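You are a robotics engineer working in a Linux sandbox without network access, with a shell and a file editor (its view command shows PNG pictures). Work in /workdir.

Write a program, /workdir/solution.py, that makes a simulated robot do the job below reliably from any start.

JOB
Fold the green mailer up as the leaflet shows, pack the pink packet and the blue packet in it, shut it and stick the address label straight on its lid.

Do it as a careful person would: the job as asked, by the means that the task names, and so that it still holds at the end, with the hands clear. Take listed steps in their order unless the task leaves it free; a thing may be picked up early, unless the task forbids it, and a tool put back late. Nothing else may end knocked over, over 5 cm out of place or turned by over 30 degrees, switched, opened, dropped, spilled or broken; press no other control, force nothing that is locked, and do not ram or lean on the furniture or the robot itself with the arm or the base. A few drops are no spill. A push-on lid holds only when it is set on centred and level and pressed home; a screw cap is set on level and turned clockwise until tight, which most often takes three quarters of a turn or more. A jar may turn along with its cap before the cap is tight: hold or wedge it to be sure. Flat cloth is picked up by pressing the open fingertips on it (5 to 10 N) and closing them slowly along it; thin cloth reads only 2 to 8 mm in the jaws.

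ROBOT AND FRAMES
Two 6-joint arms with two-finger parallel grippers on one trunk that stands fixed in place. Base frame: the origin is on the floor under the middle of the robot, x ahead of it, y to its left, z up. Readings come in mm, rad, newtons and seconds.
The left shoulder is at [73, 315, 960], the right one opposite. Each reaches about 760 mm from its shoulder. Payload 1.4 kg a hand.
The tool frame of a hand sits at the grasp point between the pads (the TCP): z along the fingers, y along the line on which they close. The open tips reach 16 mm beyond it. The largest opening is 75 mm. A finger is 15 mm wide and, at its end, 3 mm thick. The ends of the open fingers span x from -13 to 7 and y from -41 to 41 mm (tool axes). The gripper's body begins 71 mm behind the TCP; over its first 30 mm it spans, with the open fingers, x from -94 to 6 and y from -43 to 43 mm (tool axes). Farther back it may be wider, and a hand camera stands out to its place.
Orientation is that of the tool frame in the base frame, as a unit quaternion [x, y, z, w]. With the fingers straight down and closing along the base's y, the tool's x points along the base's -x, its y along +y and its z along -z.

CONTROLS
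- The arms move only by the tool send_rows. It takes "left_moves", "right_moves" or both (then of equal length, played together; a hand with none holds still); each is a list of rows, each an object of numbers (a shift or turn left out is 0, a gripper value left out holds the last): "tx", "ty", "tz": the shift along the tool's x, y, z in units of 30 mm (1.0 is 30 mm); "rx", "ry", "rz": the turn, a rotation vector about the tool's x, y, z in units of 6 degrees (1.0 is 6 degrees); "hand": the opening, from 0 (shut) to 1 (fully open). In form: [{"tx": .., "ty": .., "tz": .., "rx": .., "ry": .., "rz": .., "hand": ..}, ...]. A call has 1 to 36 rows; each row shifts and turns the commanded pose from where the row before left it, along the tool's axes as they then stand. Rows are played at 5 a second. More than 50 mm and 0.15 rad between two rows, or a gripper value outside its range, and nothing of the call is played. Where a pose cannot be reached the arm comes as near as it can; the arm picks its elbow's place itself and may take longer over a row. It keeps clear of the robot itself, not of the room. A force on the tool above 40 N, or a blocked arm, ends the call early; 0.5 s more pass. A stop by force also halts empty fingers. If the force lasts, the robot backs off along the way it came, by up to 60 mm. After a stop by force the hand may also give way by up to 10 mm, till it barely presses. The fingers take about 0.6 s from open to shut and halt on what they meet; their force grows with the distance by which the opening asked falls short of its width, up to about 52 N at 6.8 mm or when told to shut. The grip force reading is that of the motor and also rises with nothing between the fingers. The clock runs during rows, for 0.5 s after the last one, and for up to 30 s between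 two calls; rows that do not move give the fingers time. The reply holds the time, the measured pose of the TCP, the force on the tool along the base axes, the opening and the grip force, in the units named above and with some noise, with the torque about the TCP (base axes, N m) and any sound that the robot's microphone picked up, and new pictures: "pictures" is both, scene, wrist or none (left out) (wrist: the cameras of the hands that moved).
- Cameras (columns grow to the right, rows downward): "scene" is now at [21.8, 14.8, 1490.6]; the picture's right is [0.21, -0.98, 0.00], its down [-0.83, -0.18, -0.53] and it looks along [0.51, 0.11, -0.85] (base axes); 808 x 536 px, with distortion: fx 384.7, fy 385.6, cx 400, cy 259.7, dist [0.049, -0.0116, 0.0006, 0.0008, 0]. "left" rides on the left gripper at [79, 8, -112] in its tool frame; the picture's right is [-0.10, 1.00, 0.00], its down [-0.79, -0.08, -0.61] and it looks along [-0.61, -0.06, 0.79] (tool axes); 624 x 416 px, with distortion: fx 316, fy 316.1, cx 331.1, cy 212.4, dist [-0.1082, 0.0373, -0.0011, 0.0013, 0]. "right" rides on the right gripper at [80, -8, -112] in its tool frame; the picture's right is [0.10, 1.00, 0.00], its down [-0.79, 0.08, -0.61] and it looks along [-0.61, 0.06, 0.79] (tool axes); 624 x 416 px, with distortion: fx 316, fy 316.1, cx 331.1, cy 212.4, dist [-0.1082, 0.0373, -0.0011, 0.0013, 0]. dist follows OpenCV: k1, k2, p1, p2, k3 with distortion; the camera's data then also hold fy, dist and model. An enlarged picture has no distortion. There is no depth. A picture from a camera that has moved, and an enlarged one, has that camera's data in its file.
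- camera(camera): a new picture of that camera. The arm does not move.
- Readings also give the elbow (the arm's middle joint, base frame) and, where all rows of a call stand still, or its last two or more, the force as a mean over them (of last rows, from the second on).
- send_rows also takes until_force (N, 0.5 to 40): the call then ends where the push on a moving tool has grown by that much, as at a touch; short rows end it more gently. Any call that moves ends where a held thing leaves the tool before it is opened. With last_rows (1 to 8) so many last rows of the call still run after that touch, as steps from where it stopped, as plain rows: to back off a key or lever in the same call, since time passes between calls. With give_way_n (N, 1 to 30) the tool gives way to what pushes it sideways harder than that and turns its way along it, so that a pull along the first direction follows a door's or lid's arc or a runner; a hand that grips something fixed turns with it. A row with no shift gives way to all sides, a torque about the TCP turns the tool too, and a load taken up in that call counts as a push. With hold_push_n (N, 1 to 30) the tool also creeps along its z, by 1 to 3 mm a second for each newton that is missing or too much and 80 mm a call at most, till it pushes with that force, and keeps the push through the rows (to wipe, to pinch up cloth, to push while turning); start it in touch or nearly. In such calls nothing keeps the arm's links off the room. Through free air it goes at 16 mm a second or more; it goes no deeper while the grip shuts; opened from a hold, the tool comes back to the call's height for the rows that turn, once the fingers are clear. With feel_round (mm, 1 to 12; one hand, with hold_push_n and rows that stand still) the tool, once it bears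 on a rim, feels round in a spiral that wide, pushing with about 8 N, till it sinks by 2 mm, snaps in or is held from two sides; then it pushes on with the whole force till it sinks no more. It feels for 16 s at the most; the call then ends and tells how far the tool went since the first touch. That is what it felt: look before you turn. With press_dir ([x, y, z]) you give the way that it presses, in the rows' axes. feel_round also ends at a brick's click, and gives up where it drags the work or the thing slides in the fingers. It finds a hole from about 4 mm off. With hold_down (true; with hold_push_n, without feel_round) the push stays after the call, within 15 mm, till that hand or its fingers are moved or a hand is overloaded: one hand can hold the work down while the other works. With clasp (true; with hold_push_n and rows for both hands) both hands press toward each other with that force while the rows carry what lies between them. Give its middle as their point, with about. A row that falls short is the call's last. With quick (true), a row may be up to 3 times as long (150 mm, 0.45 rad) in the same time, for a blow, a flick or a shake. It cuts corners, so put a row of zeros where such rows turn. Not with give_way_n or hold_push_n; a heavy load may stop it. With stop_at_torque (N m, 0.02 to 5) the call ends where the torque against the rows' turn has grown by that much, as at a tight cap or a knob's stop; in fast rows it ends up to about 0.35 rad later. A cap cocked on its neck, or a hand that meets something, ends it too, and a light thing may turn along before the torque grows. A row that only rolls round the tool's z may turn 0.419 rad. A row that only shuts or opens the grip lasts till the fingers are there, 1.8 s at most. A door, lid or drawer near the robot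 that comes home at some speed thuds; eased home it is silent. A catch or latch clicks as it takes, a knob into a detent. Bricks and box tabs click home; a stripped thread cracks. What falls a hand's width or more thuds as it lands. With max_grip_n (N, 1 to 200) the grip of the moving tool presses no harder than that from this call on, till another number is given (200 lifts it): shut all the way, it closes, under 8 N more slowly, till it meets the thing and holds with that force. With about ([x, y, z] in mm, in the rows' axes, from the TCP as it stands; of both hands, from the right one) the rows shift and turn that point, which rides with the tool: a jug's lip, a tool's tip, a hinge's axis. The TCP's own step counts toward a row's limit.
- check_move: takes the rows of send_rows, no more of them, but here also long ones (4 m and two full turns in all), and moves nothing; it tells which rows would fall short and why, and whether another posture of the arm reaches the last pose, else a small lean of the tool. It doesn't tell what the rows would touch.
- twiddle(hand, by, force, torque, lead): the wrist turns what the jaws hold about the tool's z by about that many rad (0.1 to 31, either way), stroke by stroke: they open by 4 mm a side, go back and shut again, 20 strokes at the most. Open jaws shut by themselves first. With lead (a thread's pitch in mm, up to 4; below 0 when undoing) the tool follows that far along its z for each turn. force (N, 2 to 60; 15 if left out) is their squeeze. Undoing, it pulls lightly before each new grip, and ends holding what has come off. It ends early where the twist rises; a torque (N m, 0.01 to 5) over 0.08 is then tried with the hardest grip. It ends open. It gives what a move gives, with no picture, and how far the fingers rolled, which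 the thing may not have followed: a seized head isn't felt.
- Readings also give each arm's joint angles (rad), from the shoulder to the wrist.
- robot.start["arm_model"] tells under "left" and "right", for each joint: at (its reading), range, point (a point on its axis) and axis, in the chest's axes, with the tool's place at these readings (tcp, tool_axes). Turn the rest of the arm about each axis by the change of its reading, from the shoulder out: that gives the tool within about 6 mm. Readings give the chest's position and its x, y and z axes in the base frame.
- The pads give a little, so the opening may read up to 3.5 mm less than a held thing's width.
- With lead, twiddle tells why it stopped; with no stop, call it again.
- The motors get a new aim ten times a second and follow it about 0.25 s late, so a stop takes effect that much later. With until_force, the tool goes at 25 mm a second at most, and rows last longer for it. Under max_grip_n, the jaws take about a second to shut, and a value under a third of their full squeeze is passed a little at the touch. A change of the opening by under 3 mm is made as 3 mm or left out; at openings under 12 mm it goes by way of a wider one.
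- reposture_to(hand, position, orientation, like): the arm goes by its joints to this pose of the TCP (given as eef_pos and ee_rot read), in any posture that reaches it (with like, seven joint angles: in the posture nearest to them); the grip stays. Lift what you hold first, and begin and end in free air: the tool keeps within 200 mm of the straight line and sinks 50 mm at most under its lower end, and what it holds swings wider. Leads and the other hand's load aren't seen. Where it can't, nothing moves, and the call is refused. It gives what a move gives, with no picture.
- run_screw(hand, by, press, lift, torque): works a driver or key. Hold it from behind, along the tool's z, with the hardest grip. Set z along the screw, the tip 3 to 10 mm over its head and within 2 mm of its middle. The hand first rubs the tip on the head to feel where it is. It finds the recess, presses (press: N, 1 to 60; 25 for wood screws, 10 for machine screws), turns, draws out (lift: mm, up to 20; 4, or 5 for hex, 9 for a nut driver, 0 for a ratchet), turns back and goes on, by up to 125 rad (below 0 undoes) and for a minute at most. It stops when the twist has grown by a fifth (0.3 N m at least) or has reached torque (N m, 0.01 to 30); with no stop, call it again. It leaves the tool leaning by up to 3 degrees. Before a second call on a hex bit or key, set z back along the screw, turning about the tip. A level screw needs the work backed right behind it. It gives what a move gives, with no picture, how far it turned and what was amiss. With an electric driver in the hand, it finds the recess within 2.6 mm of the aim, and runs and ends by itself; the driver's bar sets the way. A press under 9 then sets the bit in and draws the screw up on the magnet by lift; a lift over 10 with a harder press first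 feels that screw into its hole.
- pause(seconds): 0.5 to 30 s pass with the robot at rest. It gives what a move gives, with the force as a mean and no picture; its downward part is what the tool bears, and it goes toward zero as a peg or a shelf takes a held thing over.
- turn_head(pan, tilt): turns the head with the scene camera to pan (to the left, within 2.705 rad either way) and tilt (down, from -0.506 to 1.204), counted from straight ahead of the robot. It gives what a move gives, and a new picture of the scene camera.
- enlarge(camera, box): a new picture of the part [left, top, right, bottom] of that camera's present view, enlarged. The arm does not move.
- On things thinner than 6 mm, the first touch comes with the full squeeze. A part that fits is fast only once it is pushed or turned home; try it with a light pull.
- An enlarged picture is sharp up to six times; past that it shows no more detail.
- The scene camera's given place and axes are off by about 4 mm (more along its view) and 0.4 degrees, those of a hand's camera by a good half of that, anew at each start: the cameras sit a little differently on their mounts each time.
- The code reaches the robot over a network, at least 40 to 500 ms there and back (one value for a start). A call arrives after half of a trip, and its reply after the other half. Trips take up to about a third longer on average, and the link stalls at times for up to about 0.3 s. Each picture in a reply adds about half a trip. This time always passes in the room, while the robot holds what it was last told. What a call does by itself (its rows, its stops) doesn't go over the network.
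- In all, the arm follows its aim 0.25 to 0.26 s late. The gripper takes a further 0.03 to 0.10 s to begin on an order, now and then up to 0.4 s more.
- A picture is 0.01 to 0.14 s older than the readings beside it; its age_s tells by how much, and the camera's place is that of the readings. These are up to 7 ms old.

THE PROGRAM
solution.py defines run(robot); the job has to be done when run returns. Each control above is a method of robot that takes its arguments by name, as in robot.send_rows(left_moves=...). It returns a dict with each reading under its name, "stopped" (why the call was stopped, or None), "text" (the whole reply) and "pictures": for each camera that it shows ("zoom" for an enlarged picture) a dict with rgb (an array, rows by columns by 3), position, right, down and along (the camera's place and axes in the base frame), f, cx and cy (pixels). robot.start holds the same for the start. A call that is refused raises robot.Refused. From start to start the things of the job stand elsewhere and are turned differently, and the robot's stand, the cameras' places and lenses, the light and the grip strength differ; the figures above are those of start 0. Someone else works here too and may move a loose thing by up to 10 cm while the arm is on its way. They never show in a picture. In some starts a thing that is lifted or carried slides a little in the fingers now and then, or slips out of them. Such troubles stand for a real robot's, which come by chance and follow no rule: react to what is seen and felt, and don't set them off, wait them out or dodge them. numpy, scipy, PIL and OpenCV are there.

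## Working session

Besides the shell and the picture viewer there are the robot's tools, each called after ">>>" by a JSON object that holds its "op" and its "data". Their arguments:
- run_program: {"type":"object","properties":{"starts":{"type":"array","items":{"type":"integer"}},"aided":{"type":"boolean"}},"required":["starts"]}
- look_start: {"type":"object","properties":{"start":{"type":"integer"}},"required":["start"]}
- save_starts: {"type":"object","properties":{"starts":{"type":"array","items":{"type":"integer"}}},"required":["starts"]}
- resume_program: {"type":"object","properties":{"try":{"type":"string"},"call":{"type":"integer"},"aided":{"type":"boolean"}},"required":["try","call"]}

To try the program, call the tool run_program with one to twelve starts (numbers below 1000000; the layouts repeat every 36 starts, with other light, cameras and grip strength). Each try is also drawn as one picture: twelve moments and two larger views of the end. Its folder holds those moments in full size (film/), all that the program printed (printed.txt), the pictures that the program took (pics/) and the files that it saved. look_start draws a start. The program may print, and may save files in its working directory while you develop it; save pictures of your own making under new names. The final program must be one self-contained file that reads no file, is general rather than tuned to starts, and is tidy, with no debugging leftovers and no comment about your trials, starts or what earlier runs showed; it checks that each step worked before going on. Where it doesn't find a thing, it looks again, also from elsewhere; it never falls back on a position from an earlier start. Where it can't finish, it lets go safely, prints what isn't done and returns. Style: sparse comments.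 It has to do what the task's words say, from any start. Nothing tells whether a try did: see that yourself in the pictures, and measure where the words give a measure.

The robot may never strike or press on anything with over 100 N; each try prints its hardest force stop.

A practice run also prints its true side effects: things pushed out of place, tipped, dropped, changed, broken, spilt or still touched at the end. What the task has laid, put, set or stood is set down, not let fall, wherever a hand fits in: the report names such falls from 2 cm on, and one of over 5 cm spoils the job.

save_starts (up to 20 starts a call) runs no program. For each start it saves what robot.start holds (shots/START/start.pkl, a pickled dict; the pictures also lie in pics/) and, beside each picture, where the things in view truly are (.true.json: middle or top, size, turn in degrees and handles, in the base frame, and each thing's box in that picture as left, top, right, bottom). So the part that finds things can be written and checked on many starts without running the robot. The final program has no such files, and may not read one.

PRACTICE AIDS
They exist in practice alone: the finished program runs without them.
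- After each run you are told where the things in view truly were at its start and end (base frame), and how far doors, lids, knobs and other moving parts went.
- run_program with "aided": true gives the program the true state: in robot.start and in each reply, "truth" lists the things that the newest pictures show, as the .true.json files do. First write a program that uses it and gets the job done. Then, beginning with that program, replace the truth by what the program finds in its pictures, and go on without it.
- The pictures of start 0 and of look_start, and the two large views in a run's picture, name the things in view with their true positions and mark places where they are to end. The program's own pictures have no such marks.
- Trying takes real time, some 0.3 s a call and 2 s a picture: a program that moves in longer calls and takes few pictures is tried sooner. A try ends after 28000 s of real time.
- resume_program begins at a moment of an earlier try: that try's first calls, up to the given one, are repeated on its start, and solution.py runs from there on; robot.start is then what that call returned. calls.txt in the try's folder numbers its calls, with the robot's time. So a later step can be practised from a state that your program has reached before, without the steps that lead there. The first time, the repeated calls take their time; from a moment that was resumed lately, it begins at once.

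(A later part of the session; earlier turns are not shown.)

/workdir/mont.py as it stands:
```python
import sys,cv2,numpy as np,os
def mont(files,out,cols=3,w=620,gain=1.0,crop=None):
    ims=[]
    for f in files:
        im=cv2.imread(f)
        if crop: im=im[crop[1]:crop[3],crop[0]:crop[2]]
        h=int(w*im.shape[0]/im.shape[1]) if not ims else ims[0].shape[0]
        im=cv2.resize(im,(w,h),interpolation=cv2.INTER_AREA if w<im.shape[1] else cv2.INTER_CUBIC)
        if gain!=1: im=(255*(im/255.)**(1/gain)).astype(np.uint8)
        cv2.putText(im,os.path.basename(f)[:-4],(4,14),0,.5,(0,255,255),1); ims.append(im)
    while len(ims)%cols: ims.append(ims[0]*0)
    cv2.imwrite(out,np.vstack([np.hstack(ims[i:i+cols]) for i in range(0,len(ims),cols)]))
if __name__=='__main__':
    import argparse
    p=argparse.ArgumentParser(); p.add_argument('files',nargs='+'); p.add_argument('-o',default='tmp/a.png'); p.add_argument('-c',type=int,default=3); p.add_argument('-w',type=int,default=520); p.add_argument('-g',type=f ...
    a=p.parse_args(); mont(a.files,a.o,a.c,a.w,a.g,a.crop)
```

```bash
cd /workdir && cat src/fold.py
```

```text
def rested(place, angles):
    return shifted(place, UP * (TABLE + CARD / 2 - apply(place, card_points(tuple(angles.items())))[:, 2].min()))


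def squared(side):
    return {(part, side): 90 for part in ("outer", "top", "inner", "front ear", "back ear")}


def side_wall(side):
    return "base", *squared(side)


PIN = [(20, -10, 45), (35, 15, 55), (0, -40, 30), (90, -20, 130)]
SQUEEZE = [(19, 12, 25), (-25, -45, -5)]
# The three crease angles of a side wall; the hand's lean and opening; its push on the card and toward the box.
ROLL = [(40, 0, 0, 55, 0, 0.8, 0), (58, 2, 1, 55, 0, 1.3, 0), (76, 3, 2, 55, 0, 1.5, 0), (90, 6, 5, 55, 0, 2.2, 0),
        (91, 8, 7, 55, 70, 2.3, 0), (92, 18, 15, 50, 70, 3.2, 0), (89, 30, 25, 45, 70, 3.4, -0.5), (85, 42, 35, 40, 70, 3.6, -0.3),
        (83, 54, 45, 34, 68, 3.8, 0), (83, 63, 55, 26, 60, 4.0, 1), (84, 70, 65, 18, 50, 4.0, 2.5), (86, 76, 72, 10, 38, 4.0, 3.5)]


class Folder(Arranger):
    def nudging(self, angles, panel, along, depth, R, opening=0.0, finger=0, free=1, moments=None):
        """A fingertip on a panel's outer face, `depth` in from its edge, holding its crease at that angle."""
        angles = {**self.angles, **angles}
        _, crease, away, _ = PANELS[panel]
        T = panel_pose(panel, angles)
        out, normal = T[:3, :2] @ away, T[:3, 2]
        edge = apply(T, [*(crease + np.multiply(away, panel_size(panel)[1]) + along * np.abs(away[::-1])), 0])
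        flanks = np.concatenate([(FINGER[4:8] * [1, s, 1] - TIP) @ R.T for s in ([finger] if finger else [1, -1])])
        ride = np.clip(np.arctan2(flanks @ normal, flanks @ out).max(), 0, 1.2) if R[:, 2] @ out < 0 else 0
        corner = 5.5 * abs(R[:, 0] @ normal) + (1.2 if finger else 2.5) * abs(R[:, 1] @ normal)
        tip = edge - depth * (math.cos(ride) * out + math.sin(ride) * normal) - corner * normal
        contact = edge if ride else tip
        moments = {panel: crease_moment(panel, angles[panel], self.angles[panel]), **(moments or {})}
        levers = np.array([cross(axis, contact - point) for point, axis in (crease_line(name, angles) for name in moments)])
        force = np.linalg.solve(levers.T @ levers + 60 * np.eye(3), levers.T @ list(moments.values()))
        at, turned = TIP + [0, finger * (opening / 2 + 1.2), 0], self.place[:3, :3]
        axes = np.array([normal, out, cross(normal, out)]) @ turned.T
        return Touch(self.place @ posed(R, tip, at), opening, turned @ force, at, (), axes, free, depth + 10)

    def pinning(self, side, u, right, back, spin):
        pose = self.place @ posed(leaning(right, back, spin, side), [side * u, 0, CARD + 2])
        return {self.hand(side): Touch(pose, force=-20 * UP, near=25)}

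    def lift_front(self):
        """With one fingertip pressed on the base and the other against the front wall's edge, tip the hand till the crease gives."""
        def spanning(tilt, finger, v, height, push, side, u, lean):
            at = TIP + [0, side * finger * 36.5, 0]
            pose = self.place @ posed(turn([-1, 0, 0], tilt) @ leaning(lean, 0, 90, side), [side * u, v, height + 5 * abs(sin(lean))], at)
            return {self.hand(side): Touch(pose, 72, -push * UP, at, ("base", "front"))}

        states = (-6, 1, -131, 44, 0), (-2.5, -1, -45, 3, 23), (29, -1, -45, 3, 23)
        way = self.prepare("lift the front wall", lambda *s: [self.stage(spanning(*state, *s)) for state in states],
                           [(45, 28, 65), (0, -10, 30)], ways=[(1,), (-1,)])
        arm = self.hand(way[0])
        self.approach(arm, spanning(-6, 1, -131, 4, 0, *way)[arm], 40 * UP, self.glance)
        self.glide(spanning(-6, 1, -130, 0, 0.5, *way), spanning(-6, 1, -118, 0.5, 0, *way), step=2)
        self.settle(arm, tries=1)
        self.snap("nudged", arm.name)
        level = spanning(*states[1], *way)[arm]
        self.glide({arm: backed(level, NONE)}, {arm: level._replace(at=0.83 * level.at + 0.17 * TIP)}, rows=4)
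        self.hold(arm, 3, 0, max_grip_n=14)
        self.snap("shut", arm.name)
        if arm.opening < 55:
            raise Failed("the finger missed the front wall's edge")
        with suppress(Failed):
            self.glide(*[{arm: spanning(tilt, *states[2][1:], *way)[arm]._replace(opening=0)} for tilt in range(2, 30, 3)])
        self.snap("tipped", arm.name)
        self.hold(arm, 2, 1)
        self.glide(spanning(24, -1, -45, 6, 0, *way), spanning(10, -1, -52, 55, 0, *way), rows=3, max_grip_n=200)
        self.angles["front"] = 10

    def raise_front(self):
        left, right = self.arms

        def pushed(angle, u, entry, lean, back, *pin):
            lean, depth = np.interp(angle, [22, 80], [entry, lean]), np.interp(angle, [3, 16, 35, 60], [0, 8, 8, 15])
            touch = self.nudging({"front": angle}, "front", u, depth - 6 * abs(sin(lean)) * (angle < 20), leaning(lean, back, 90), 32, 1)
            held = Touch(self.place @ posed(leaning(*pin, -1), [-18, 32, CARD + 2]), force=-20 * UP, near=25)
            return self.stage({right: touch, left: held}, {"front": angle})

        def stages(*settings):
            course = [pushed(angle, *settings) for angle in (rest, 90, 158)]
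            before = [backed(course[0].hands[right], height * UP - 10 * self.place[:3, 1]) for height in (55, 0)]
            return [self.stage({**course[0].hands, right: touch}) for touch in before] + course

        rest = self.angles["front"]
        settings = self.prepare("raise the front wall", stages, [(35, 20, 55), (0, -15, 15), (25, 0, 45), (-30, -45, -25)] + PIN[1:])
        first = pushed(rest, *settings).hands
        self.press({left: first[left]})
        self.glance()
        first = pushed(rest, *settings).hands
        self.approach(right, backed(first[right], -10 * self.place[:3, 1]), 45 * UP)
        self.glide({right: first[right]}, step=4)
        self.guide([{right: pushed(a, *settings).hands[right]} for a in (*range(22, 143, 12), 150, 158) if a > rest],
                   give=4, astray=11.5, optional=2)
        self.snap("front", "right")
        self.robot.pause(seconds=18)
        self.angles.update({"front": 93, ("front ear", 1): -22, ("front ear", -1): -22})
        free = backed(pushed(85, *settings).hands[right], NONE)
        self.glide({right: pushed(128, *settings).hands[right]}, {right: free}, {right: backed(free, -45 * free.pose[:3, 2])}, rows=3)
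        self.leave(left, 80 * UP)

    def raise_back(self):
        """Break the back crease by lifting the base, take the lid while it hangs in the air, and pull the back wall over by it."""
        left, right = self.arms
        broken, tipped_by = 30.0, min(45, self.angles["base"])

        def lifting(angle, u, slant, *pin):
            angles = {"base": angle, "back": angle, "front": np.interp(angle, [tipped_by + 10, 58], [self.angles["front"], 46])}
            axes = (self.place @ panel_pose("base", angles))[:3, [2, 1, 0]].T
            force = axes[0] * (crease_moment("back", angle, tipped_by) / 118 + 0.2)
            held = Touch(self.place @ posed(leaning(*pin, -1), [-45, 76, CARD + 2]), force=-14 * UP, near=25)
            pinch = self.front_grip(self.place, angles, u, slant)._replace(force=force, axes=axes, free=1)
            return self.stage({right: pinch, left: held}, angles)

        def both(place, angles, u, slant, v, skew, loaded=False):
            angles = {**self.angles, "base": 0, **angles}
            lid = place @ panel_pose("lid", angles) @ gripping(-62.5, v, -skew)
            crease = apply(inverse(lid) @ place, crease_line("lid", angles)[0] + [u, 0, 0])
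            wall = (place @ panel_pose("back", angles))[:3, [2, 1, 0]].T
            bend = crease_moment("back", angles["back"], broken) + np.interp(angles["back"], [140, 157], [0, 130])
            unbend = crease_moment("lid", angles["lid"], 0)
            pushes = [(bend - unbend) / 63, min(-bend / 118 - 0.5, (bend - unbend) / 63 * cos(angles["back"]))]
            force = np.linalg.lstsq([wall[0], place[:3, 2]], pushes, rcond=None)[0] * loaded
            counter = -force * [1, 1, angles["back"] < 80] - loaded * UP * (angles["back"] >= 80)
            pinch = self.front_grip(place, angles, u, slant)._replace(force=counter, axes=place[:3, [1, 0, 2]].T, free=1)
            return self.stage({left: Touch(lid, 0, force, crease, ("lid", ("wing", -1)), wall, 1), right: pinch}, angles, place)

        def taking(tilt, roll, yaw, pull, sag, *grips, swung=1.0):
            R = turn(UP, swung * yaw) @ turn([0, 1, 0], roll) @ turn([-1, 0, 0], tilt + 0.8 * roll + broken)
            angles = {**self.angles, "base": 0, "front": 85 - sag, "back": broken}
            return both(rested(self.place @ posed(R, [0, -59 - pull, 0], [0, -59, 0]), angles), angles, *grips)

        def bending(angle, *grips):
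            angles = {"front": np.interp(angle, [95, 157], [82, 66]), "back": angle, "lid": np.interp(angle, [95, 157], [0, -50])}
            return both(self.place, angles, *grips, loaded=True)

        def lowering(share, take, *grips):
            angles = {**take.angles, "front": 82, "back": 80}
            angles = {name: angle + share * (angles[name] - angle) for name, angle in take.angles.items()}
            return both(rested(blend(take.place, self.place, share), angles), angles, *grips, loaded=True)

        def stages(*settings):
            take, grips = taking(*settings), settings[5:]
            wide = take.hands[left]._replace(opening=WIDEST)
            eased = both(self.place, {"back": 92, "lid": -22}, *grips)
            out = backed(eased.hands[left], -85 * eased.hands[left].pose[:3, 2], opening=WIDEST)
            passed = [taking(*settings, swung=share)._replace(hands={}) for share in (0.35, 0.7)]
            passed += [stage._replace(hands={right: stage.hands[right]})
                       for stage in (lifting(58, *grips[:2], 0, 0, 0), taking(*settings, swung=0))]
            reaching = [take._replace(hands={**take.hands, left: t}) for t in (wide, backed(wide, -85 * take.place[:3, 0]))]
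            pulling = [lowering(0.35, take, *grips), lowering(0.7, take, *grips), bending(110, *grips), bending(157, *grips)]
            return [*reaching, *pulling, eased._replace(hands={left: out}), *passed]

        def check_hold():
            if right.opening < 1:
                raise Failed("the front wall slipped from the fingers")

        hang_ranges = [(5, -5, 30), (15, 0, 35), (0, -40, 40), (0, -60, 100), (15, 0, 30)]
        grip_ranges = [(10, -30, 50), (25, -10, 45), (180, 160, 205), (20, -10, 40)]
        settings = self.prepare("raise the back wall", stages, hang_ranges + grip_ranges, nearest=355)
        grips = settings[5:]
        pin = self.plan("break the back crease", lambda *s: [lifting(a, *grips[:2], *s) for a in (tipped_by, 58)],
                        [(40, 15, 60), (0, -30, 40), (60, -30, 130)])
        first = lifting(tipped_by, *grips[:2], *pin).hands
        self.grasp(right, first[right], -60 * first[right].pose[:3, 2], check=self.glance)
        self.press({left: first[left]}, -70 * first[left].pose[:3, 2])
        lifts = [lifting(a, *grips[:2], *pin).hands[right] for a in np.linspace(tipped_by + 8, 58, 6)]
        self.guide([{right: touch} for touch in lifts], limit=3)
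        slid = lifts[-1].axes[1] @ (apply(lifts[-1].pose, lifts[-1].at) - apply(right.pose, lifts[-1].at)) > 9
        self.snap("broken")
        self.glide(*[{right: backed(lifting(a, *grips[:2], *pin).hands[right], NONE)} for a in (48, 39, 18 if slid else broken)])
        if slid:
            raise Failed("the front wall slid in the fingers")
        target, rests, eased = self.place, self.angles, lifting(broken, *grips[:2], *pin)
        drawn, take = taking(*settings, swung=0), taking(*settings)
        try:
            self.angles = eased.angles
            self.leave(left, -90 * first[left].pose[:3, 2])
            self.rest(left)
            self.glide(*[{right: stage.hands[right]._replace(force=0.4 * UP)} for stage in (drawn, take)])
            self.settle(right, tries=1)
            check_hold()
            self.place, self.angles = take.place, take.angles
            hanging = fit_card(self.card_view(take.place), take.place, take.angles, right.pose[:3, 3])
            self.noted("glance", self.seen, hanging)
            self.noted("lid off", (inverse(take.hands[left].pose) @ both(hanging.place, hanging.angles, *grips).hands[left].pose)[:3, 3])
            if sound(hanging):
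                self.place, self.angles = hanging.place, hanging.angles
            self.grasp(left, both(self.place, {}, *grips).hands[left], -85 * take.place[:3, 0], WIDEST)
        except Failed:
            self.withdraw(left)
            if right.opening >= 1:
                self.glide({right: drawn.hands[right]}, {right: backed(eased.hands[right], NONE)}, step=8)
            raise
        finally:
            self.place, self.angles = target, rests
        self.angles.update(base=0, back=45)
        try:
            self.glide(*[lowering(share, take, *grips).hands for share in np.linspace(0.1, 1, 10)])
            self.snap("down")
            check_hold()
            self.angles.update({"back": 92, "lid": -22, ("back ear", 1): -22, ("back ear", -1): -22})
            self.guide([bending(angle, *grips).hands for angle in (90, 104, 118, 130, 140, 149, 157)], limit=4, give=10, optional=2)
        except Failed:
            if right.opening < 1:
                self.withdraw(right)
                self.glide({left: both(target, {}, *grips).hands[left]}, step=8)
            raise
        self.snap("bent")
        self.robot.pause(seconds=18)
        rest = both(target, {}, *grips).hands
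        self.glide(rest, rows=8)
        self.leave(left, -85 * rest[left].pose[:3, 2], WIDEST)
        self.leave(right, 65 * UP, 30)

    def fold_ear(self, wall, side):
        arm, ear, way = self.hand(side), (wall + " ear", side), 1 if wall == "back" else -1
        start = self.angles[ear]

        def touch(angle, right, back, spin, swing):
            R = turn(UP, -side * way * swing * (1 - angle / 145)) @ leaning(right, back, spin, side)
            push = self.nudging({ear: angle, wall: upright(angle)}, ear, way * 81, np.interp(angle, [0, 50], [17, 20]), R)
            return push._replace(force=0.85 * push.force - UP * np.interp(angle, [60, 110], [0, 1.2]))

        def upright(angle):
            return np.interp(angle, [0, 60], [self.angles[wall], 90])

        def stages(*settings):
            first, holder = touch(start, *settings[:4]), self.pinning(-side, *settings[4:])
            return [self.stage({arm: backed(first, 30 * first.axes[1] - 10 * first.axes[0]), **holder})] + [
                self.stage({arm: touch(a, *settings[:4]), **holder}, {ear: a, wall: upright(a)}) for a in (start, 40, 90, 145)]

        leans = [(45, 25, 72), (-10, -35, 35), (-40, -100, 130), (0, -30, 30)]
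        others = [(*lean, *(liked for liked, _, _ in PIN)) for lean in ((50, 0, -80, 0), (65, 0, 20, 0))]
        lean, pin = np.split(np.array(self.prepare("fold an ear", stages, leans + PIN, others)), 2)
        self.press(self.pinning(-side, *pin))
        self.glance()
        first = touch(start, *lean)
        self.approach(arm, backed(first, -10 * first.axes[0]), 30 * first.axes[1])
        self.guide([{arm: touch(angle, *lean)} for angle in np.linspace(start, 145, 11)[1:]], limit=3, give=1.5, astray=15)
        self.robot.pause(seconds=6)
        self.snap("ear", arm.name)
        self.angles[ear] = self.angles[wall] = 82
        last = touch(62, *lean)
        self.glide(*[{arm: touch(angle, *lean)} for angle in (125, 105, 85)], {arm: backed(last, NONE)})
        self.leave(arm, -30 * last.pose[:3, 2])
        self.rest(arm)
        self.leave(self.hand(-side), 70 * UP)

    def rock(self, side):
        """Bend a side flap up by tipping the box onto it."""
        arm = self.hand(side)

        def rocked(angle, u, slant, wall=self.angles["front"]):
            place = self.place @ tipped([side * 88.5, 0, CARD / 2], [0, side, 0], angle)
            grip = self.front_grip(place, {"front": wall}, u, slant, side)
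            edge = apply(inverse(grip.pose) @ self.place, [side * 135, -50, 0])
            return self.stage({arm: grip._replace(force=-UP * min(4.5, angle / 4), at=edge)}, {("outer", side): angle}, place)

        most, *grip = self.prepare("tip the box", lambda most, *grip: [rocked(a, *grip) for a in (0, most / 2, most)],
                                   [(64, 50, 66), (0, -45, 45), (-10, -35, 25)])
        level, angles = rocked(0, *grip).hands[arm], np.linspace(0, most, 7)
        self.grasp(arm, level, -60 * level.pose[:3, 2], 30, self.glance)
        self.glide(*[rocked(angle, *grip).hands for angle in angles[1:]])
        self.snap("rocked")
        self.robot.pause(seconds=4)
        self.glide(*[{arm: backed(rocked(angle, *grip).hands[arm], NONE)} for angle in angles[-2::-1]], rocked(0, *grip, 92).hands)
        self.angles["outer", side] = sprung_back(most)
        self.leave(arm, 65 * UP, 30)

    def stand_back(self):
        """Draw the back wall upright by one of its ears, so that they lie low enough for the side walls to fold over them."""
        def drawn(angle, push, side, slant):
            ear = "back ear", side
            pose = self.place @ panel_pose(ear, {**self.angles, "back": angle}) @ gripping(side * 113, 97, -90 - side * slant, -side)
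            return self.stage({self.hand(side): Touch(pose, force=-push * UP, on=(ear,))}, {"back": angle})

        def stages(*grip):
            first = drawn(start, 0, *grip)
            return [first._replace(hands={arm: t._replace(opening=30) for arm, t in first.hands.items()}), drawn(91, 3, *grip)]

        start = self.angles["back"]
        open_sides = [(side,) for side in (1, -1) if self.angles["top", side] < 20]
        grip = self.prepare("stand the back wall up", stages, [(25, 5, 45)], ways=open_sides)
        (arm, first), = drawn(start, 0, *grip).hands.items()
        self.grasp(arm, first, -55 * first.pose[:3, 2], 30, self.glance)
        self.glide(drawn(91, 3, *grip).hands, rows=6)
        self.snap("stood", arm.name)
        self.angles["back"] = 89
        self.leave(arm, -55 * arm.goal[:3, 2], 24)

    def roll_side(self, side):
        """Raise a side flap and roll it over the ears; one that is curled already is held upright by the outer finger."""
        arm = self.hand(side)
        outer, top, inner = (("outer", side), ("top", side), ("inner", side))
        curled = self.angles[top] + self.angles[inner] > 55

        def rolled(wall, strip, fold, lean, opening, push, inward, v, back, *pin):
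            angles, R = {outer: wall, top: strip, inner: fold}, leaning(lean, back, 0, side)
            if push is None:
                touch = self.nudging(angles, outer, v, 25, R, opening, -side)
            else:
                touch = self.nudging(angles, inner, v, 22, R, opening, side, 1 + (strip > 25))
                touch = touch._replace(force=push * touch.axes[0] - inward * side * self.place[:3, 0])
            return self.stage({arm: touch._replace(on=(outer, top, inner)), **self.pinning(-side, *pin)}, angles)

        def stages(*settings):
            first, *later = (rolled(*course[i], *settings) for i in (0, len(course) // 3, -5, -3, -1))
            before = backed(first.hands[arm], away - 8 * first.hands[arm].axes[0])
            return [self.stage({**first.hands, arm: before}), *later, *self.locking(side, *settings)]

        start, away = [self.angles[part] for part in (outer, top, inner)], 32 * side * self.place[:3, 0]
        if curled:
            course = [(wall, *start[1:], 55, 72, None, 0) for wall in np.linspace(min(start[0], 70), 88, 5)]
            course += [(92, *state, None, 0) for state in ((57, 22, 45, 58), (60, 35, 30, 52), (65, 52, 15, 44), (72, 65, 8, 36))]
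        else:
            course = [(*start, 55, 0, 0, 0)]
            course += [(state[0], *np.maximum(state[1:3], start[1:]), *state[3:]) for state in ROLL if state[0] > min(start[0] + 5, 80)]
        settings = self.prepare("roll a side wall", stages, SQUEEZE + PIN)
        self.press(self.pinning(-side, *settings[2:]))
        self.glance()
        steps = [{arm: rolled(*state, *settings).hands[arm]} for state in course]
        self.approach(arm, backed(steps[0][arm], -8 * steps[0][arm].axes[0]), away)
        upright, self.clicks = 5 if curled else -7, 0
        self.guide(steps[1:upright], limit=1)
        self.snap("up", arm.name)
        self.guide(steps[upright:-3], limit=3)
        self.snap("over", arm.name)
        self.guide(steps[-3:], limit=3)
        self.snap("rolled", arm.name)
        self.lock_side(side, *settings[:2])

    def retake_side(self, side):
        """Take a side wall that stands doubled but unlocked from above, and lock it."""
        self.angles.update({("top", side): 78, ("inner", side): 102})
        v, back, *pin = self.prepare("take a side wall", partial(self.locking, side), SQUEEZE + PIN)
        self.press(self.pinning(-side, *pin))
        self.glance()
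        astride = self.squeezing(side, v, back, 0, 0)._replace(opening=42)
        self.approach(self.hand(side), astride, -60 * astride.pose[:3, 2])
        self.lock_side(side, v, back)

    def locked(self, side):
        return self.angles["inner", side] == 90

    def squeezing(self, side, v, back, lean, lift):
        pose = self.place @ posed(leaning(lean, back, 0, side), [side * 90, v, 26], TIP - [0, side * 4.5, 0])
        return Touch(pose, 0, lift * UP, on=side_wall(side))

    def seating(self, side, push, opening=0):
        return Touch(self.place @ posed(leaning(0, -49, 0, side), [side * 85.5, -44, 67], PALM), opening, -push * UP, PALM, side_wall(side))

    def locking(self, side, v, back, *pin):
        touches = self.squeezing(side, v, back, 22, 4), backed(self.seating(side, 0), 12 * UP, force=-28 * UP)
        return [self.stage({self.hand(side): touch, **self.pinning(-side, *pin)}, squared(side)) for touch in touches]

    def lock_side(self, side, v, back):
        """Squeeze the rolled flap into a double wall, ease its tabs over the floor, and press them home with the palm."""
        arm, level = self.hand(side), self.squeezing(side, v, back, 0, -1)
        self.glide({arm: level}, rows=6, max_grip_n=200)
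        self.noted("shut", 10 * arm.opening, self.hand(-side).force)
        for lean in (8, 12, 16, 22, 28):
            if not 11 < arm.opening < 32:
                break
            self.glide({arm: self.squeezing(side, v, back, lean, 4)}, rows=4)
            self.noted("lean", lean, 10 * arm.opening, self.hand(-side).force, arm.force)
            self.glide({arm: level}, rows=4)
            self.noted("level", 10 * arm.opening, self.hand(-side).force)
        self.snap("squeezed", arm.name)
        if not 6 < arm.opening < 12:
            raise Failed("a side wall does not close")
        self.hold(arm, 3, 0, max_grip_n=9)
        self.glide({arm: self.seating(side, 10)}, rows=8)
        for push in (24, 27, 30):
            self.glide({arm: self.seating(side, push)}, rows=5)
            self.noted("seat", push, arm.miss(PALM), arm.force)
            if self.clicks:
                break
        self.snap("clicked", arm.name)
        self.glide({arm: self.seating(side, 24, 14)}, {arm: self.seating(side, 24, 20)}, {arm: self.seating(side, 0, 20)}, rows=3)
        self.glide({arm: backed(self.seating(side, 0, 20), 75 * UP)}, max_grip_n=200)
        if not self.clicks:
            raise Failed("the tabs of a side wall did not click")
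        self.angles.update(squared(side))
        if self.locked(-side):
            self.angles.update(front=90, back=90)
        self.rest(arm)
        self.leave(self.hand(-side), 70 * UP)
```

```bash
cd /workdir && F=""; for s in 454 455 456 457 458 459 460 461 462 463 464 465; do F="$F $(ls runs/108_start$s/pics/*zoom*.png | tail -1)"; done; python3 mont.py $F -c 4 -w 450; ls runs/108_start460/pics | grep png | tr '\n' ' '
```

```text
000_left.png 000_right.png 000_scene.png 001_scene.png 007_zoom.png 008_zoom.png 009_zoom.png 010_zoom.png 011_zoom.png 012_zoom.png 013_zoom.png 014_zoom.png 015_zoom.png 016_zoom.png 019_left.png 021_left.png 024_left.png 026_left.png 029_left.png 032_left.png 034_left.png 037_left.png 040_left.png 045_right.png 048_right.png 051_right.png 053_right.png 056_right.png 059_right.png 061_right.png 064_right.png 067_right.png 071_zoom.png 072_zoom.png 073_zoom.png 074_zoom.png 075_zoom.png 076_zoom.png 077_zoom.png 078_zoom.png 083_left.png 100_zoom.png 104_zoom.png 111_zoom.png 116_zoom.png 124_zoom.png 129_zoom.png 132_zoom.png 147_zoom.png 151_zoom.png 158_zoom.png 161_zoom.png 168_zoom.png 173_zoom.png 206_zoom.png 209_zoom.png 221_zoom.png 224_zoom.png 245_zoom.png 277_zoom.png 280_zoom.png 290_zoom.png 297_zoom.png 320_zoom.png 323_zoom.png 334_zoom.png 340_zoom.png 366_zoom.png 368_zoom.png 381_zoom.png 387_zoom.png 409_zoom.png 411_zoom.png 420_zoom.png 423_zoom.png 432_zoom.png 434_zoom.png 443_zoom.png 446_zoom.png 456_zoom.png 462_zoom.png 506_zoom.png 508_zoom.png 519_zoom.png 521_zoom.png 534_zoom.png 538_zoom.png 575_zoom.png 576_zoom.png 577_zoom.png 578_zoom.png 581_left.png 600_zoom.png 601_zoom.png 602_zoom.png 603_zoom.png 604_zoom.png 605_zoom.png 609_left.png 625_zoom.png 626_zoom.png 627_zoom.png 629_zoom.png 636_zoom.png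 652_zoom.png 654_zoom.png 663_zoom.png 679_zoom.png 681_zoom.png 690_zoom.png 706_zoom.png 708_zoom.png 715_zoom.png 727_zoom.png 729_zoom.png 736_zoom.png 747_zoom.png 749_zoom.png 753_zoom.png 788_zoom.png 789_zoom.png 792_zoom.png 802_zoom.png 803_zoom.png 819_zoom.png 820_zoom.png 829_zoom.png 
```

View /workdir/tmp/a.png

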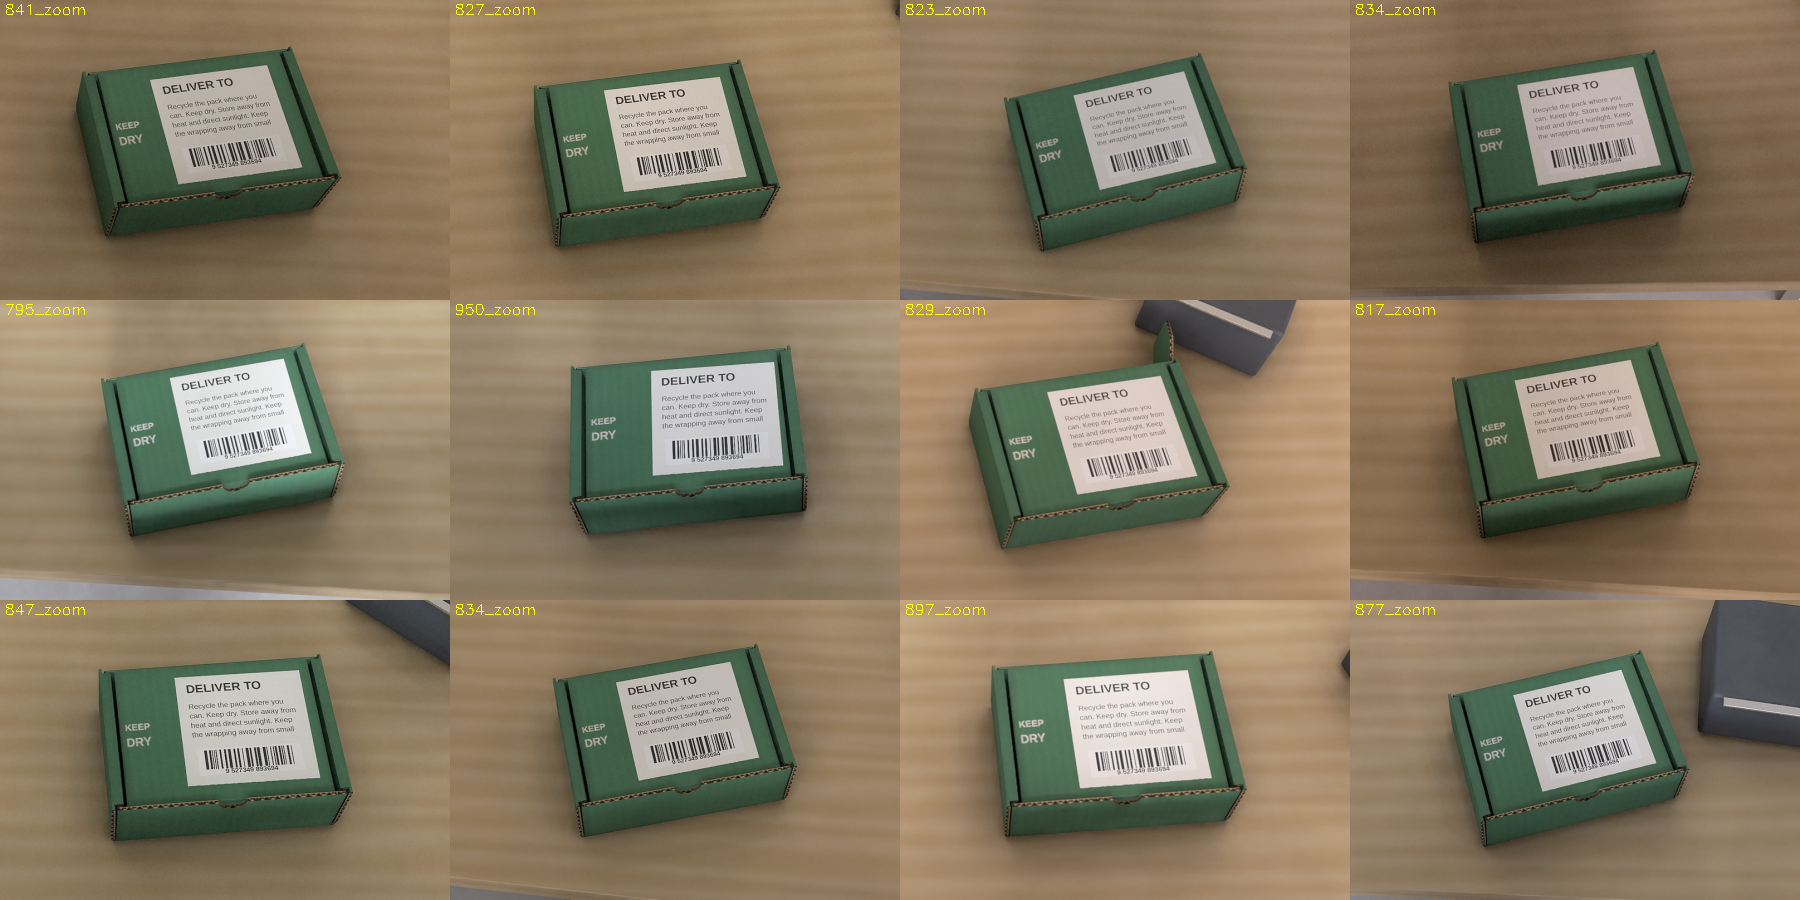

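```bash
cd /workdir && P=runs/108_start460/pics; python3 mont.py $P/173_zoom.png $P/206_zoom.png $P/209_zoom.png $P/221_zoom.png $P/224_zoom.png $P/245_zoom.png $P/277_zoom.png $P/280_zoom.png $P/290_zoom.png $P/297_zoom.png $P/320_zoom.png $P/323_zoom.png $P/334_zoom.png $P/340_zoom.png $P/366_zoom.png $P/368_zoom.png -c 4 -w 480; sed -n 205,345p runs/108_start460/calls.txt | cut -c1-150
```

```text
205 409.2 s send_rows
206 413.9 s send_rows
207 414.7 s reposture_to
208 417.1 s send_rows
209 417.1 s enlarge
210 421.5 s send_rows
211 423.7 s send_rows
212 424.4 s send_rows
213 425.2 s send_rows
214 426.4 s send_rows
215 431.4 s send_rows
216 432.4 s send_rows
217 433.2 s send_rows
218 434.2 s send_rows
219 435.2 s send_rows
220 436.2 s send_rows
221 437.1 s send_rows
222 438.1 s send_rows
223 438.9 s send_rows
224 439.7 s send_rows
225 440.7 s send_rows
226 441.5 s send_rows
227 442.2 s send_rows
228 443.0 s send_rows
229 443.8 s send_rows
230 444.6 s send_rows
231 463.2 s pause
232 466.8 s send_rows
233 469.4 s send_rows
234 471.6 s send_rows
235 476.6 s send_rows
236 477.4 s reposture_to
237 481.9 s send_rows
238 482.7 s reposture_to
239 482.8 s enlarge
240 501.1 s send_rows
241 501.2 s enlarge
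242 503.1 s send_rows
243 504.1 s send_rows
244 507.9 s send_rows
245 508.6 s send_rows
246 509.4 s send_rows
247 510.2 s send_rows
248 512.6 s send_rows
249 519.1 s send_rows
250 519.9 s reposture_to
251 520.0 s enlarge
252 529.2 s send_rows
253 530.8 s send_rows
254 531.6 s send_rows
255 532.4 s send_rows
256 533.7 s send_rows
257 533.8 s enlarge
258 539.1 s send_rows
259 540.4 s send_rows
260 541.2 s send_rows
261 542.2 s send_rows
262 543.2 s send_rows
263 544.2 s send_rows
264 545.3 s send_rows
265 546.5 s send_rows
266 547.4 s send_rows
267 548.4 s send_rows
268 549.6 s send_rows
269 550.6 s send_rows
270 551.6 s send_rows
271 558.1 s pause
272 559.7 s send_rows
273 560.7 s send_rows
274 564.9 s send_rows
275 565.7 s reposture_to
276 568.1 s send_rows
277 574.2 s send_rows
278 575.0 s reposture_to
279 575.0 s enlarge
280 588.4 s send_rows
281 588.4 s enlarge
282 590.3 s send_rows
283 591.1 s send_rows
284 591.9 s send_rows
285 592.9 s send_rows
286 594.9 s send_rows
287 595.7 s send_rows
288 596.4 s send_rows
289 598.4 s send_rows
290 604.3 s send_rows
291 605.1 s reposture_to
292 605.2 s enlarge
293 613.6 s send_rows
294 615.2 s send_rows
295 616.0 s send_rows
296 616.8 s send_rows
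297 618.2 s send_rows
298 618.3 s enlarge
299 624.5 s send_rows
300 625.9 s send_rows
301 626.6 s send_rows
302 627.4 s send_rows
303 628.5 s send_rows
304 629.3 s send_rows
305 630.3 s send_rows
306 631.3 s send_rows
307 632.3 s send_rows
308 633.3 s send_rows
309 634.3 s send_rows
310 635.3 s send_rows
311 636.3 s send_rows
312 637.3 s send_rows
313 638.2 s send_rows
314 644.8 s pause
315 646.2 s send_rows
316 647.2 s send_rows
317 652.7 s send_rows
318 653.5 s reposture_to
319 655.8 s send_rows
320 660.9 s send_rows
321 661.8 s reposture_to
322 661.8 s enlarge
323 679.7 s send_rows
324 679.7 s enlarge
325 681.6 s send_rows
326 682.4 s send_rows
327 683.2 s send_rows
328 684.2 s send_rows
329 686.4 s send_rows
330 687.1 s send_rows
331 687.9 s send_rows
332 688.7 s send_rows
333 690.9 s send_rows
334 697.6 s send_rows
335 698.4 s reposture_to
336 698.5 s enlarge
337 704.9 s send_rows
338 706.5 s send_rows
339 707.3 s send_rows
340 708.2 s send_rows
341 709.6 s send_rows
342 709.6 s enlarge
343 715.2 s send_rows
344 716.6 s send_rows
345 717.6 s send_rows
```

View /workdir/tmp/a.png

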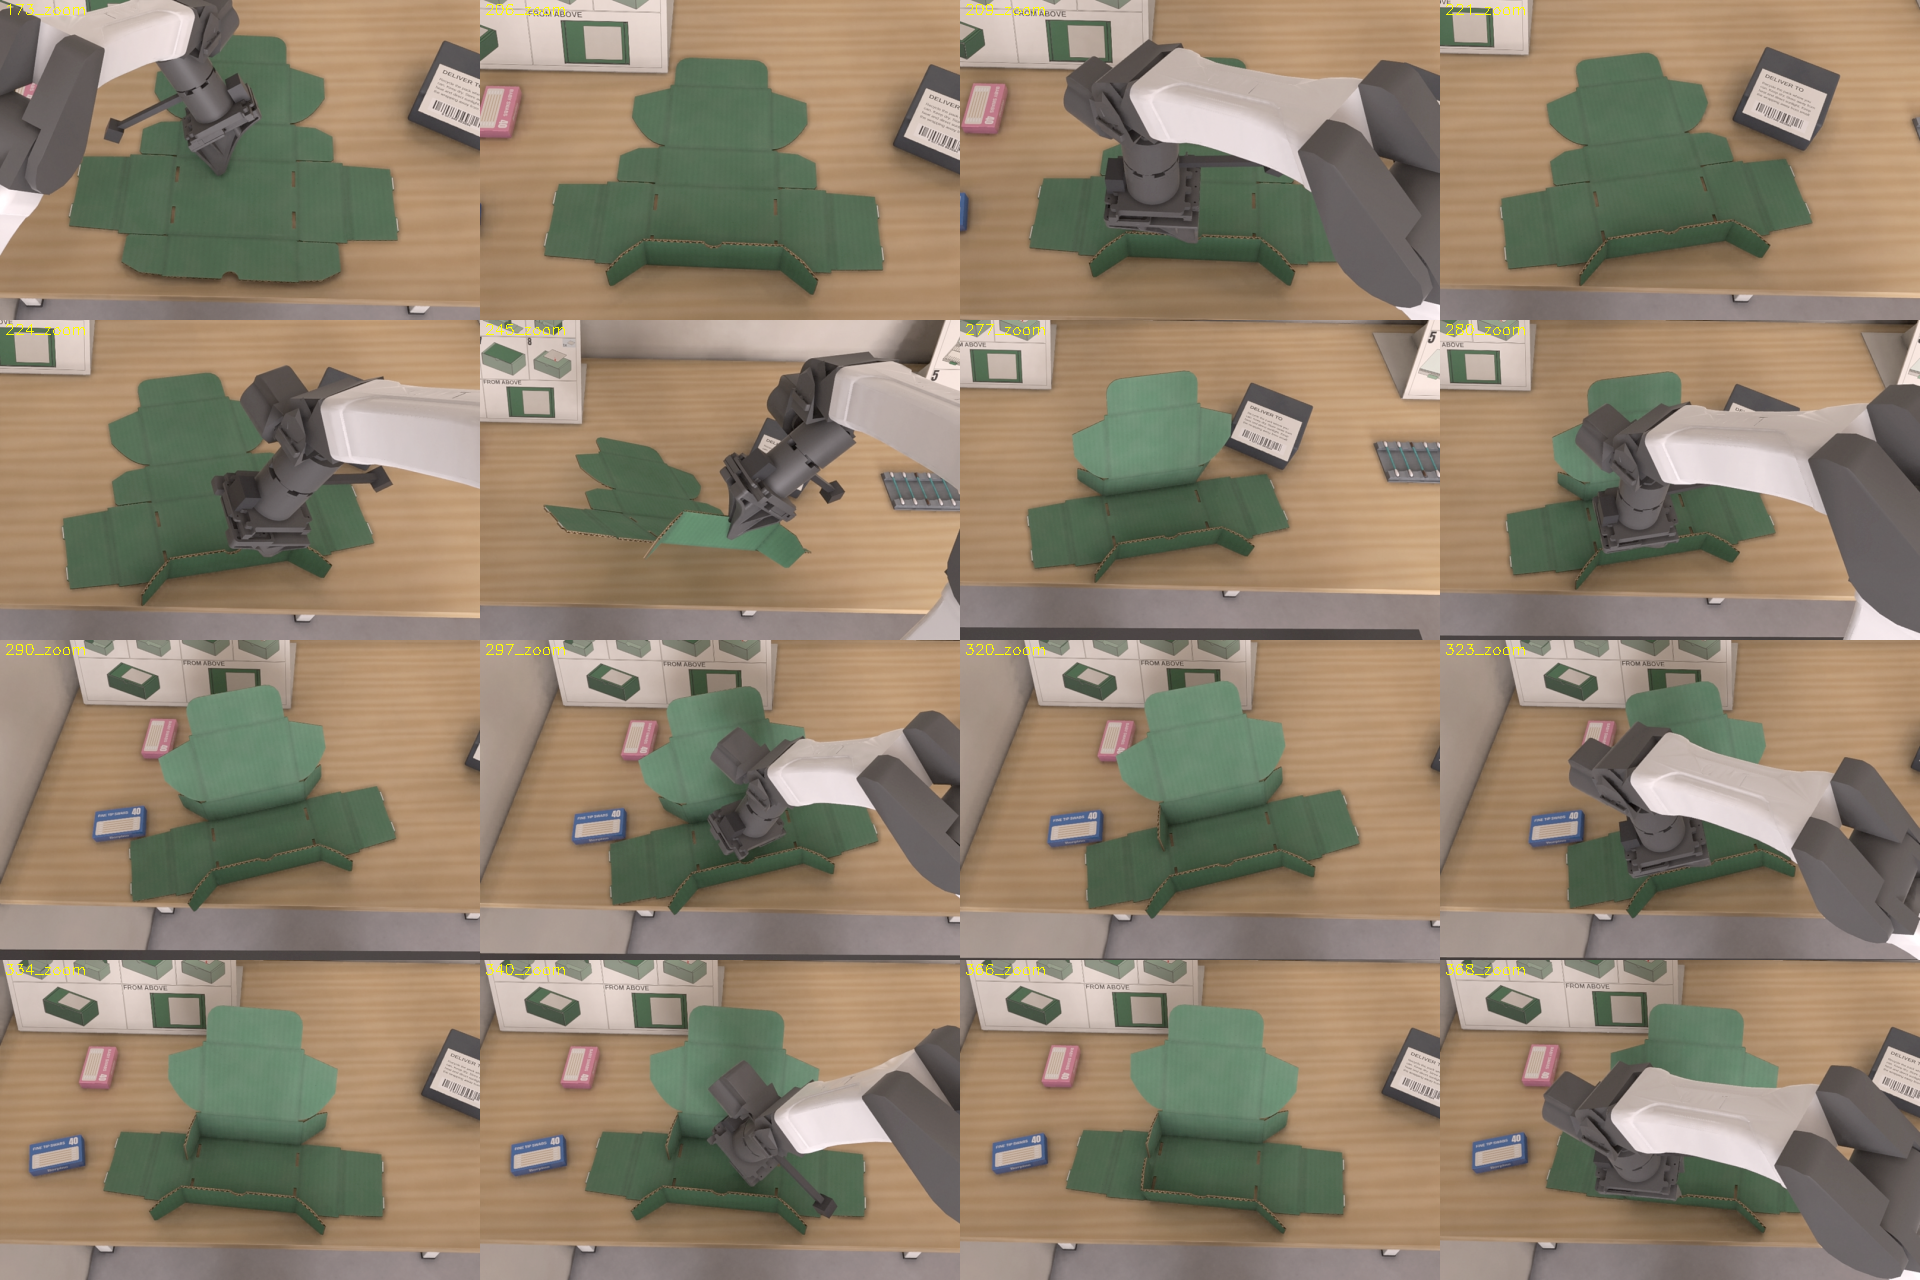

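```bash
cd /workdir && P=runs/108_start460/pics; python3 mont.py $P/381_zoom.png $P/387_zoom.png $P/409_zoom.png $P/411_zoom.png $P/420_zoom.png $P/423_zoom.png $P/432_zoom.png $P/434_zoom.png $P/443_zoom.png $P/446_zoom.png $P/456_zoom.png $P/462_zoom.png $P/506_zoom.png $P/508_zoom.png $P/519_zoom.png $P/521_zoom.png -c 4 -w 480; sed -n 345,470p runs/108_start460/calls.txt | cut -c1-150 | grep -v send_rows
```

```text
355 733.1 s pause
359 741.2 s reposture_to
362 747.6 s reposture_to
363 747.7 s enlarge
365 754.7 s enlarge
370 759.9 s reposture_to
373 769.3 s reposture_to
374 769.4 s enlarge
376 776.4 s enlarge
381 781.7 s reposture_to
384 791.2 s reposture_to
385 791.3 s enlarge
387 798.3 s enlarge
392 803.6 s reposture_to
395 813.0 s reposture_to
396 813.1 s enlarge
398 820.5 s enlarge
403 831.8 s pause
407 845.7 s reposture_to
408 845.8 s enlarge
414 857.2 s enlarge
452 912.5 s reposture_to
455 919.2 s reposture_to
456 919.2 s enlarge
458 923.7 s enlarge
464 935.7 s pause
468 945.7 s reposture_to
469 945.8 s enlarge
```

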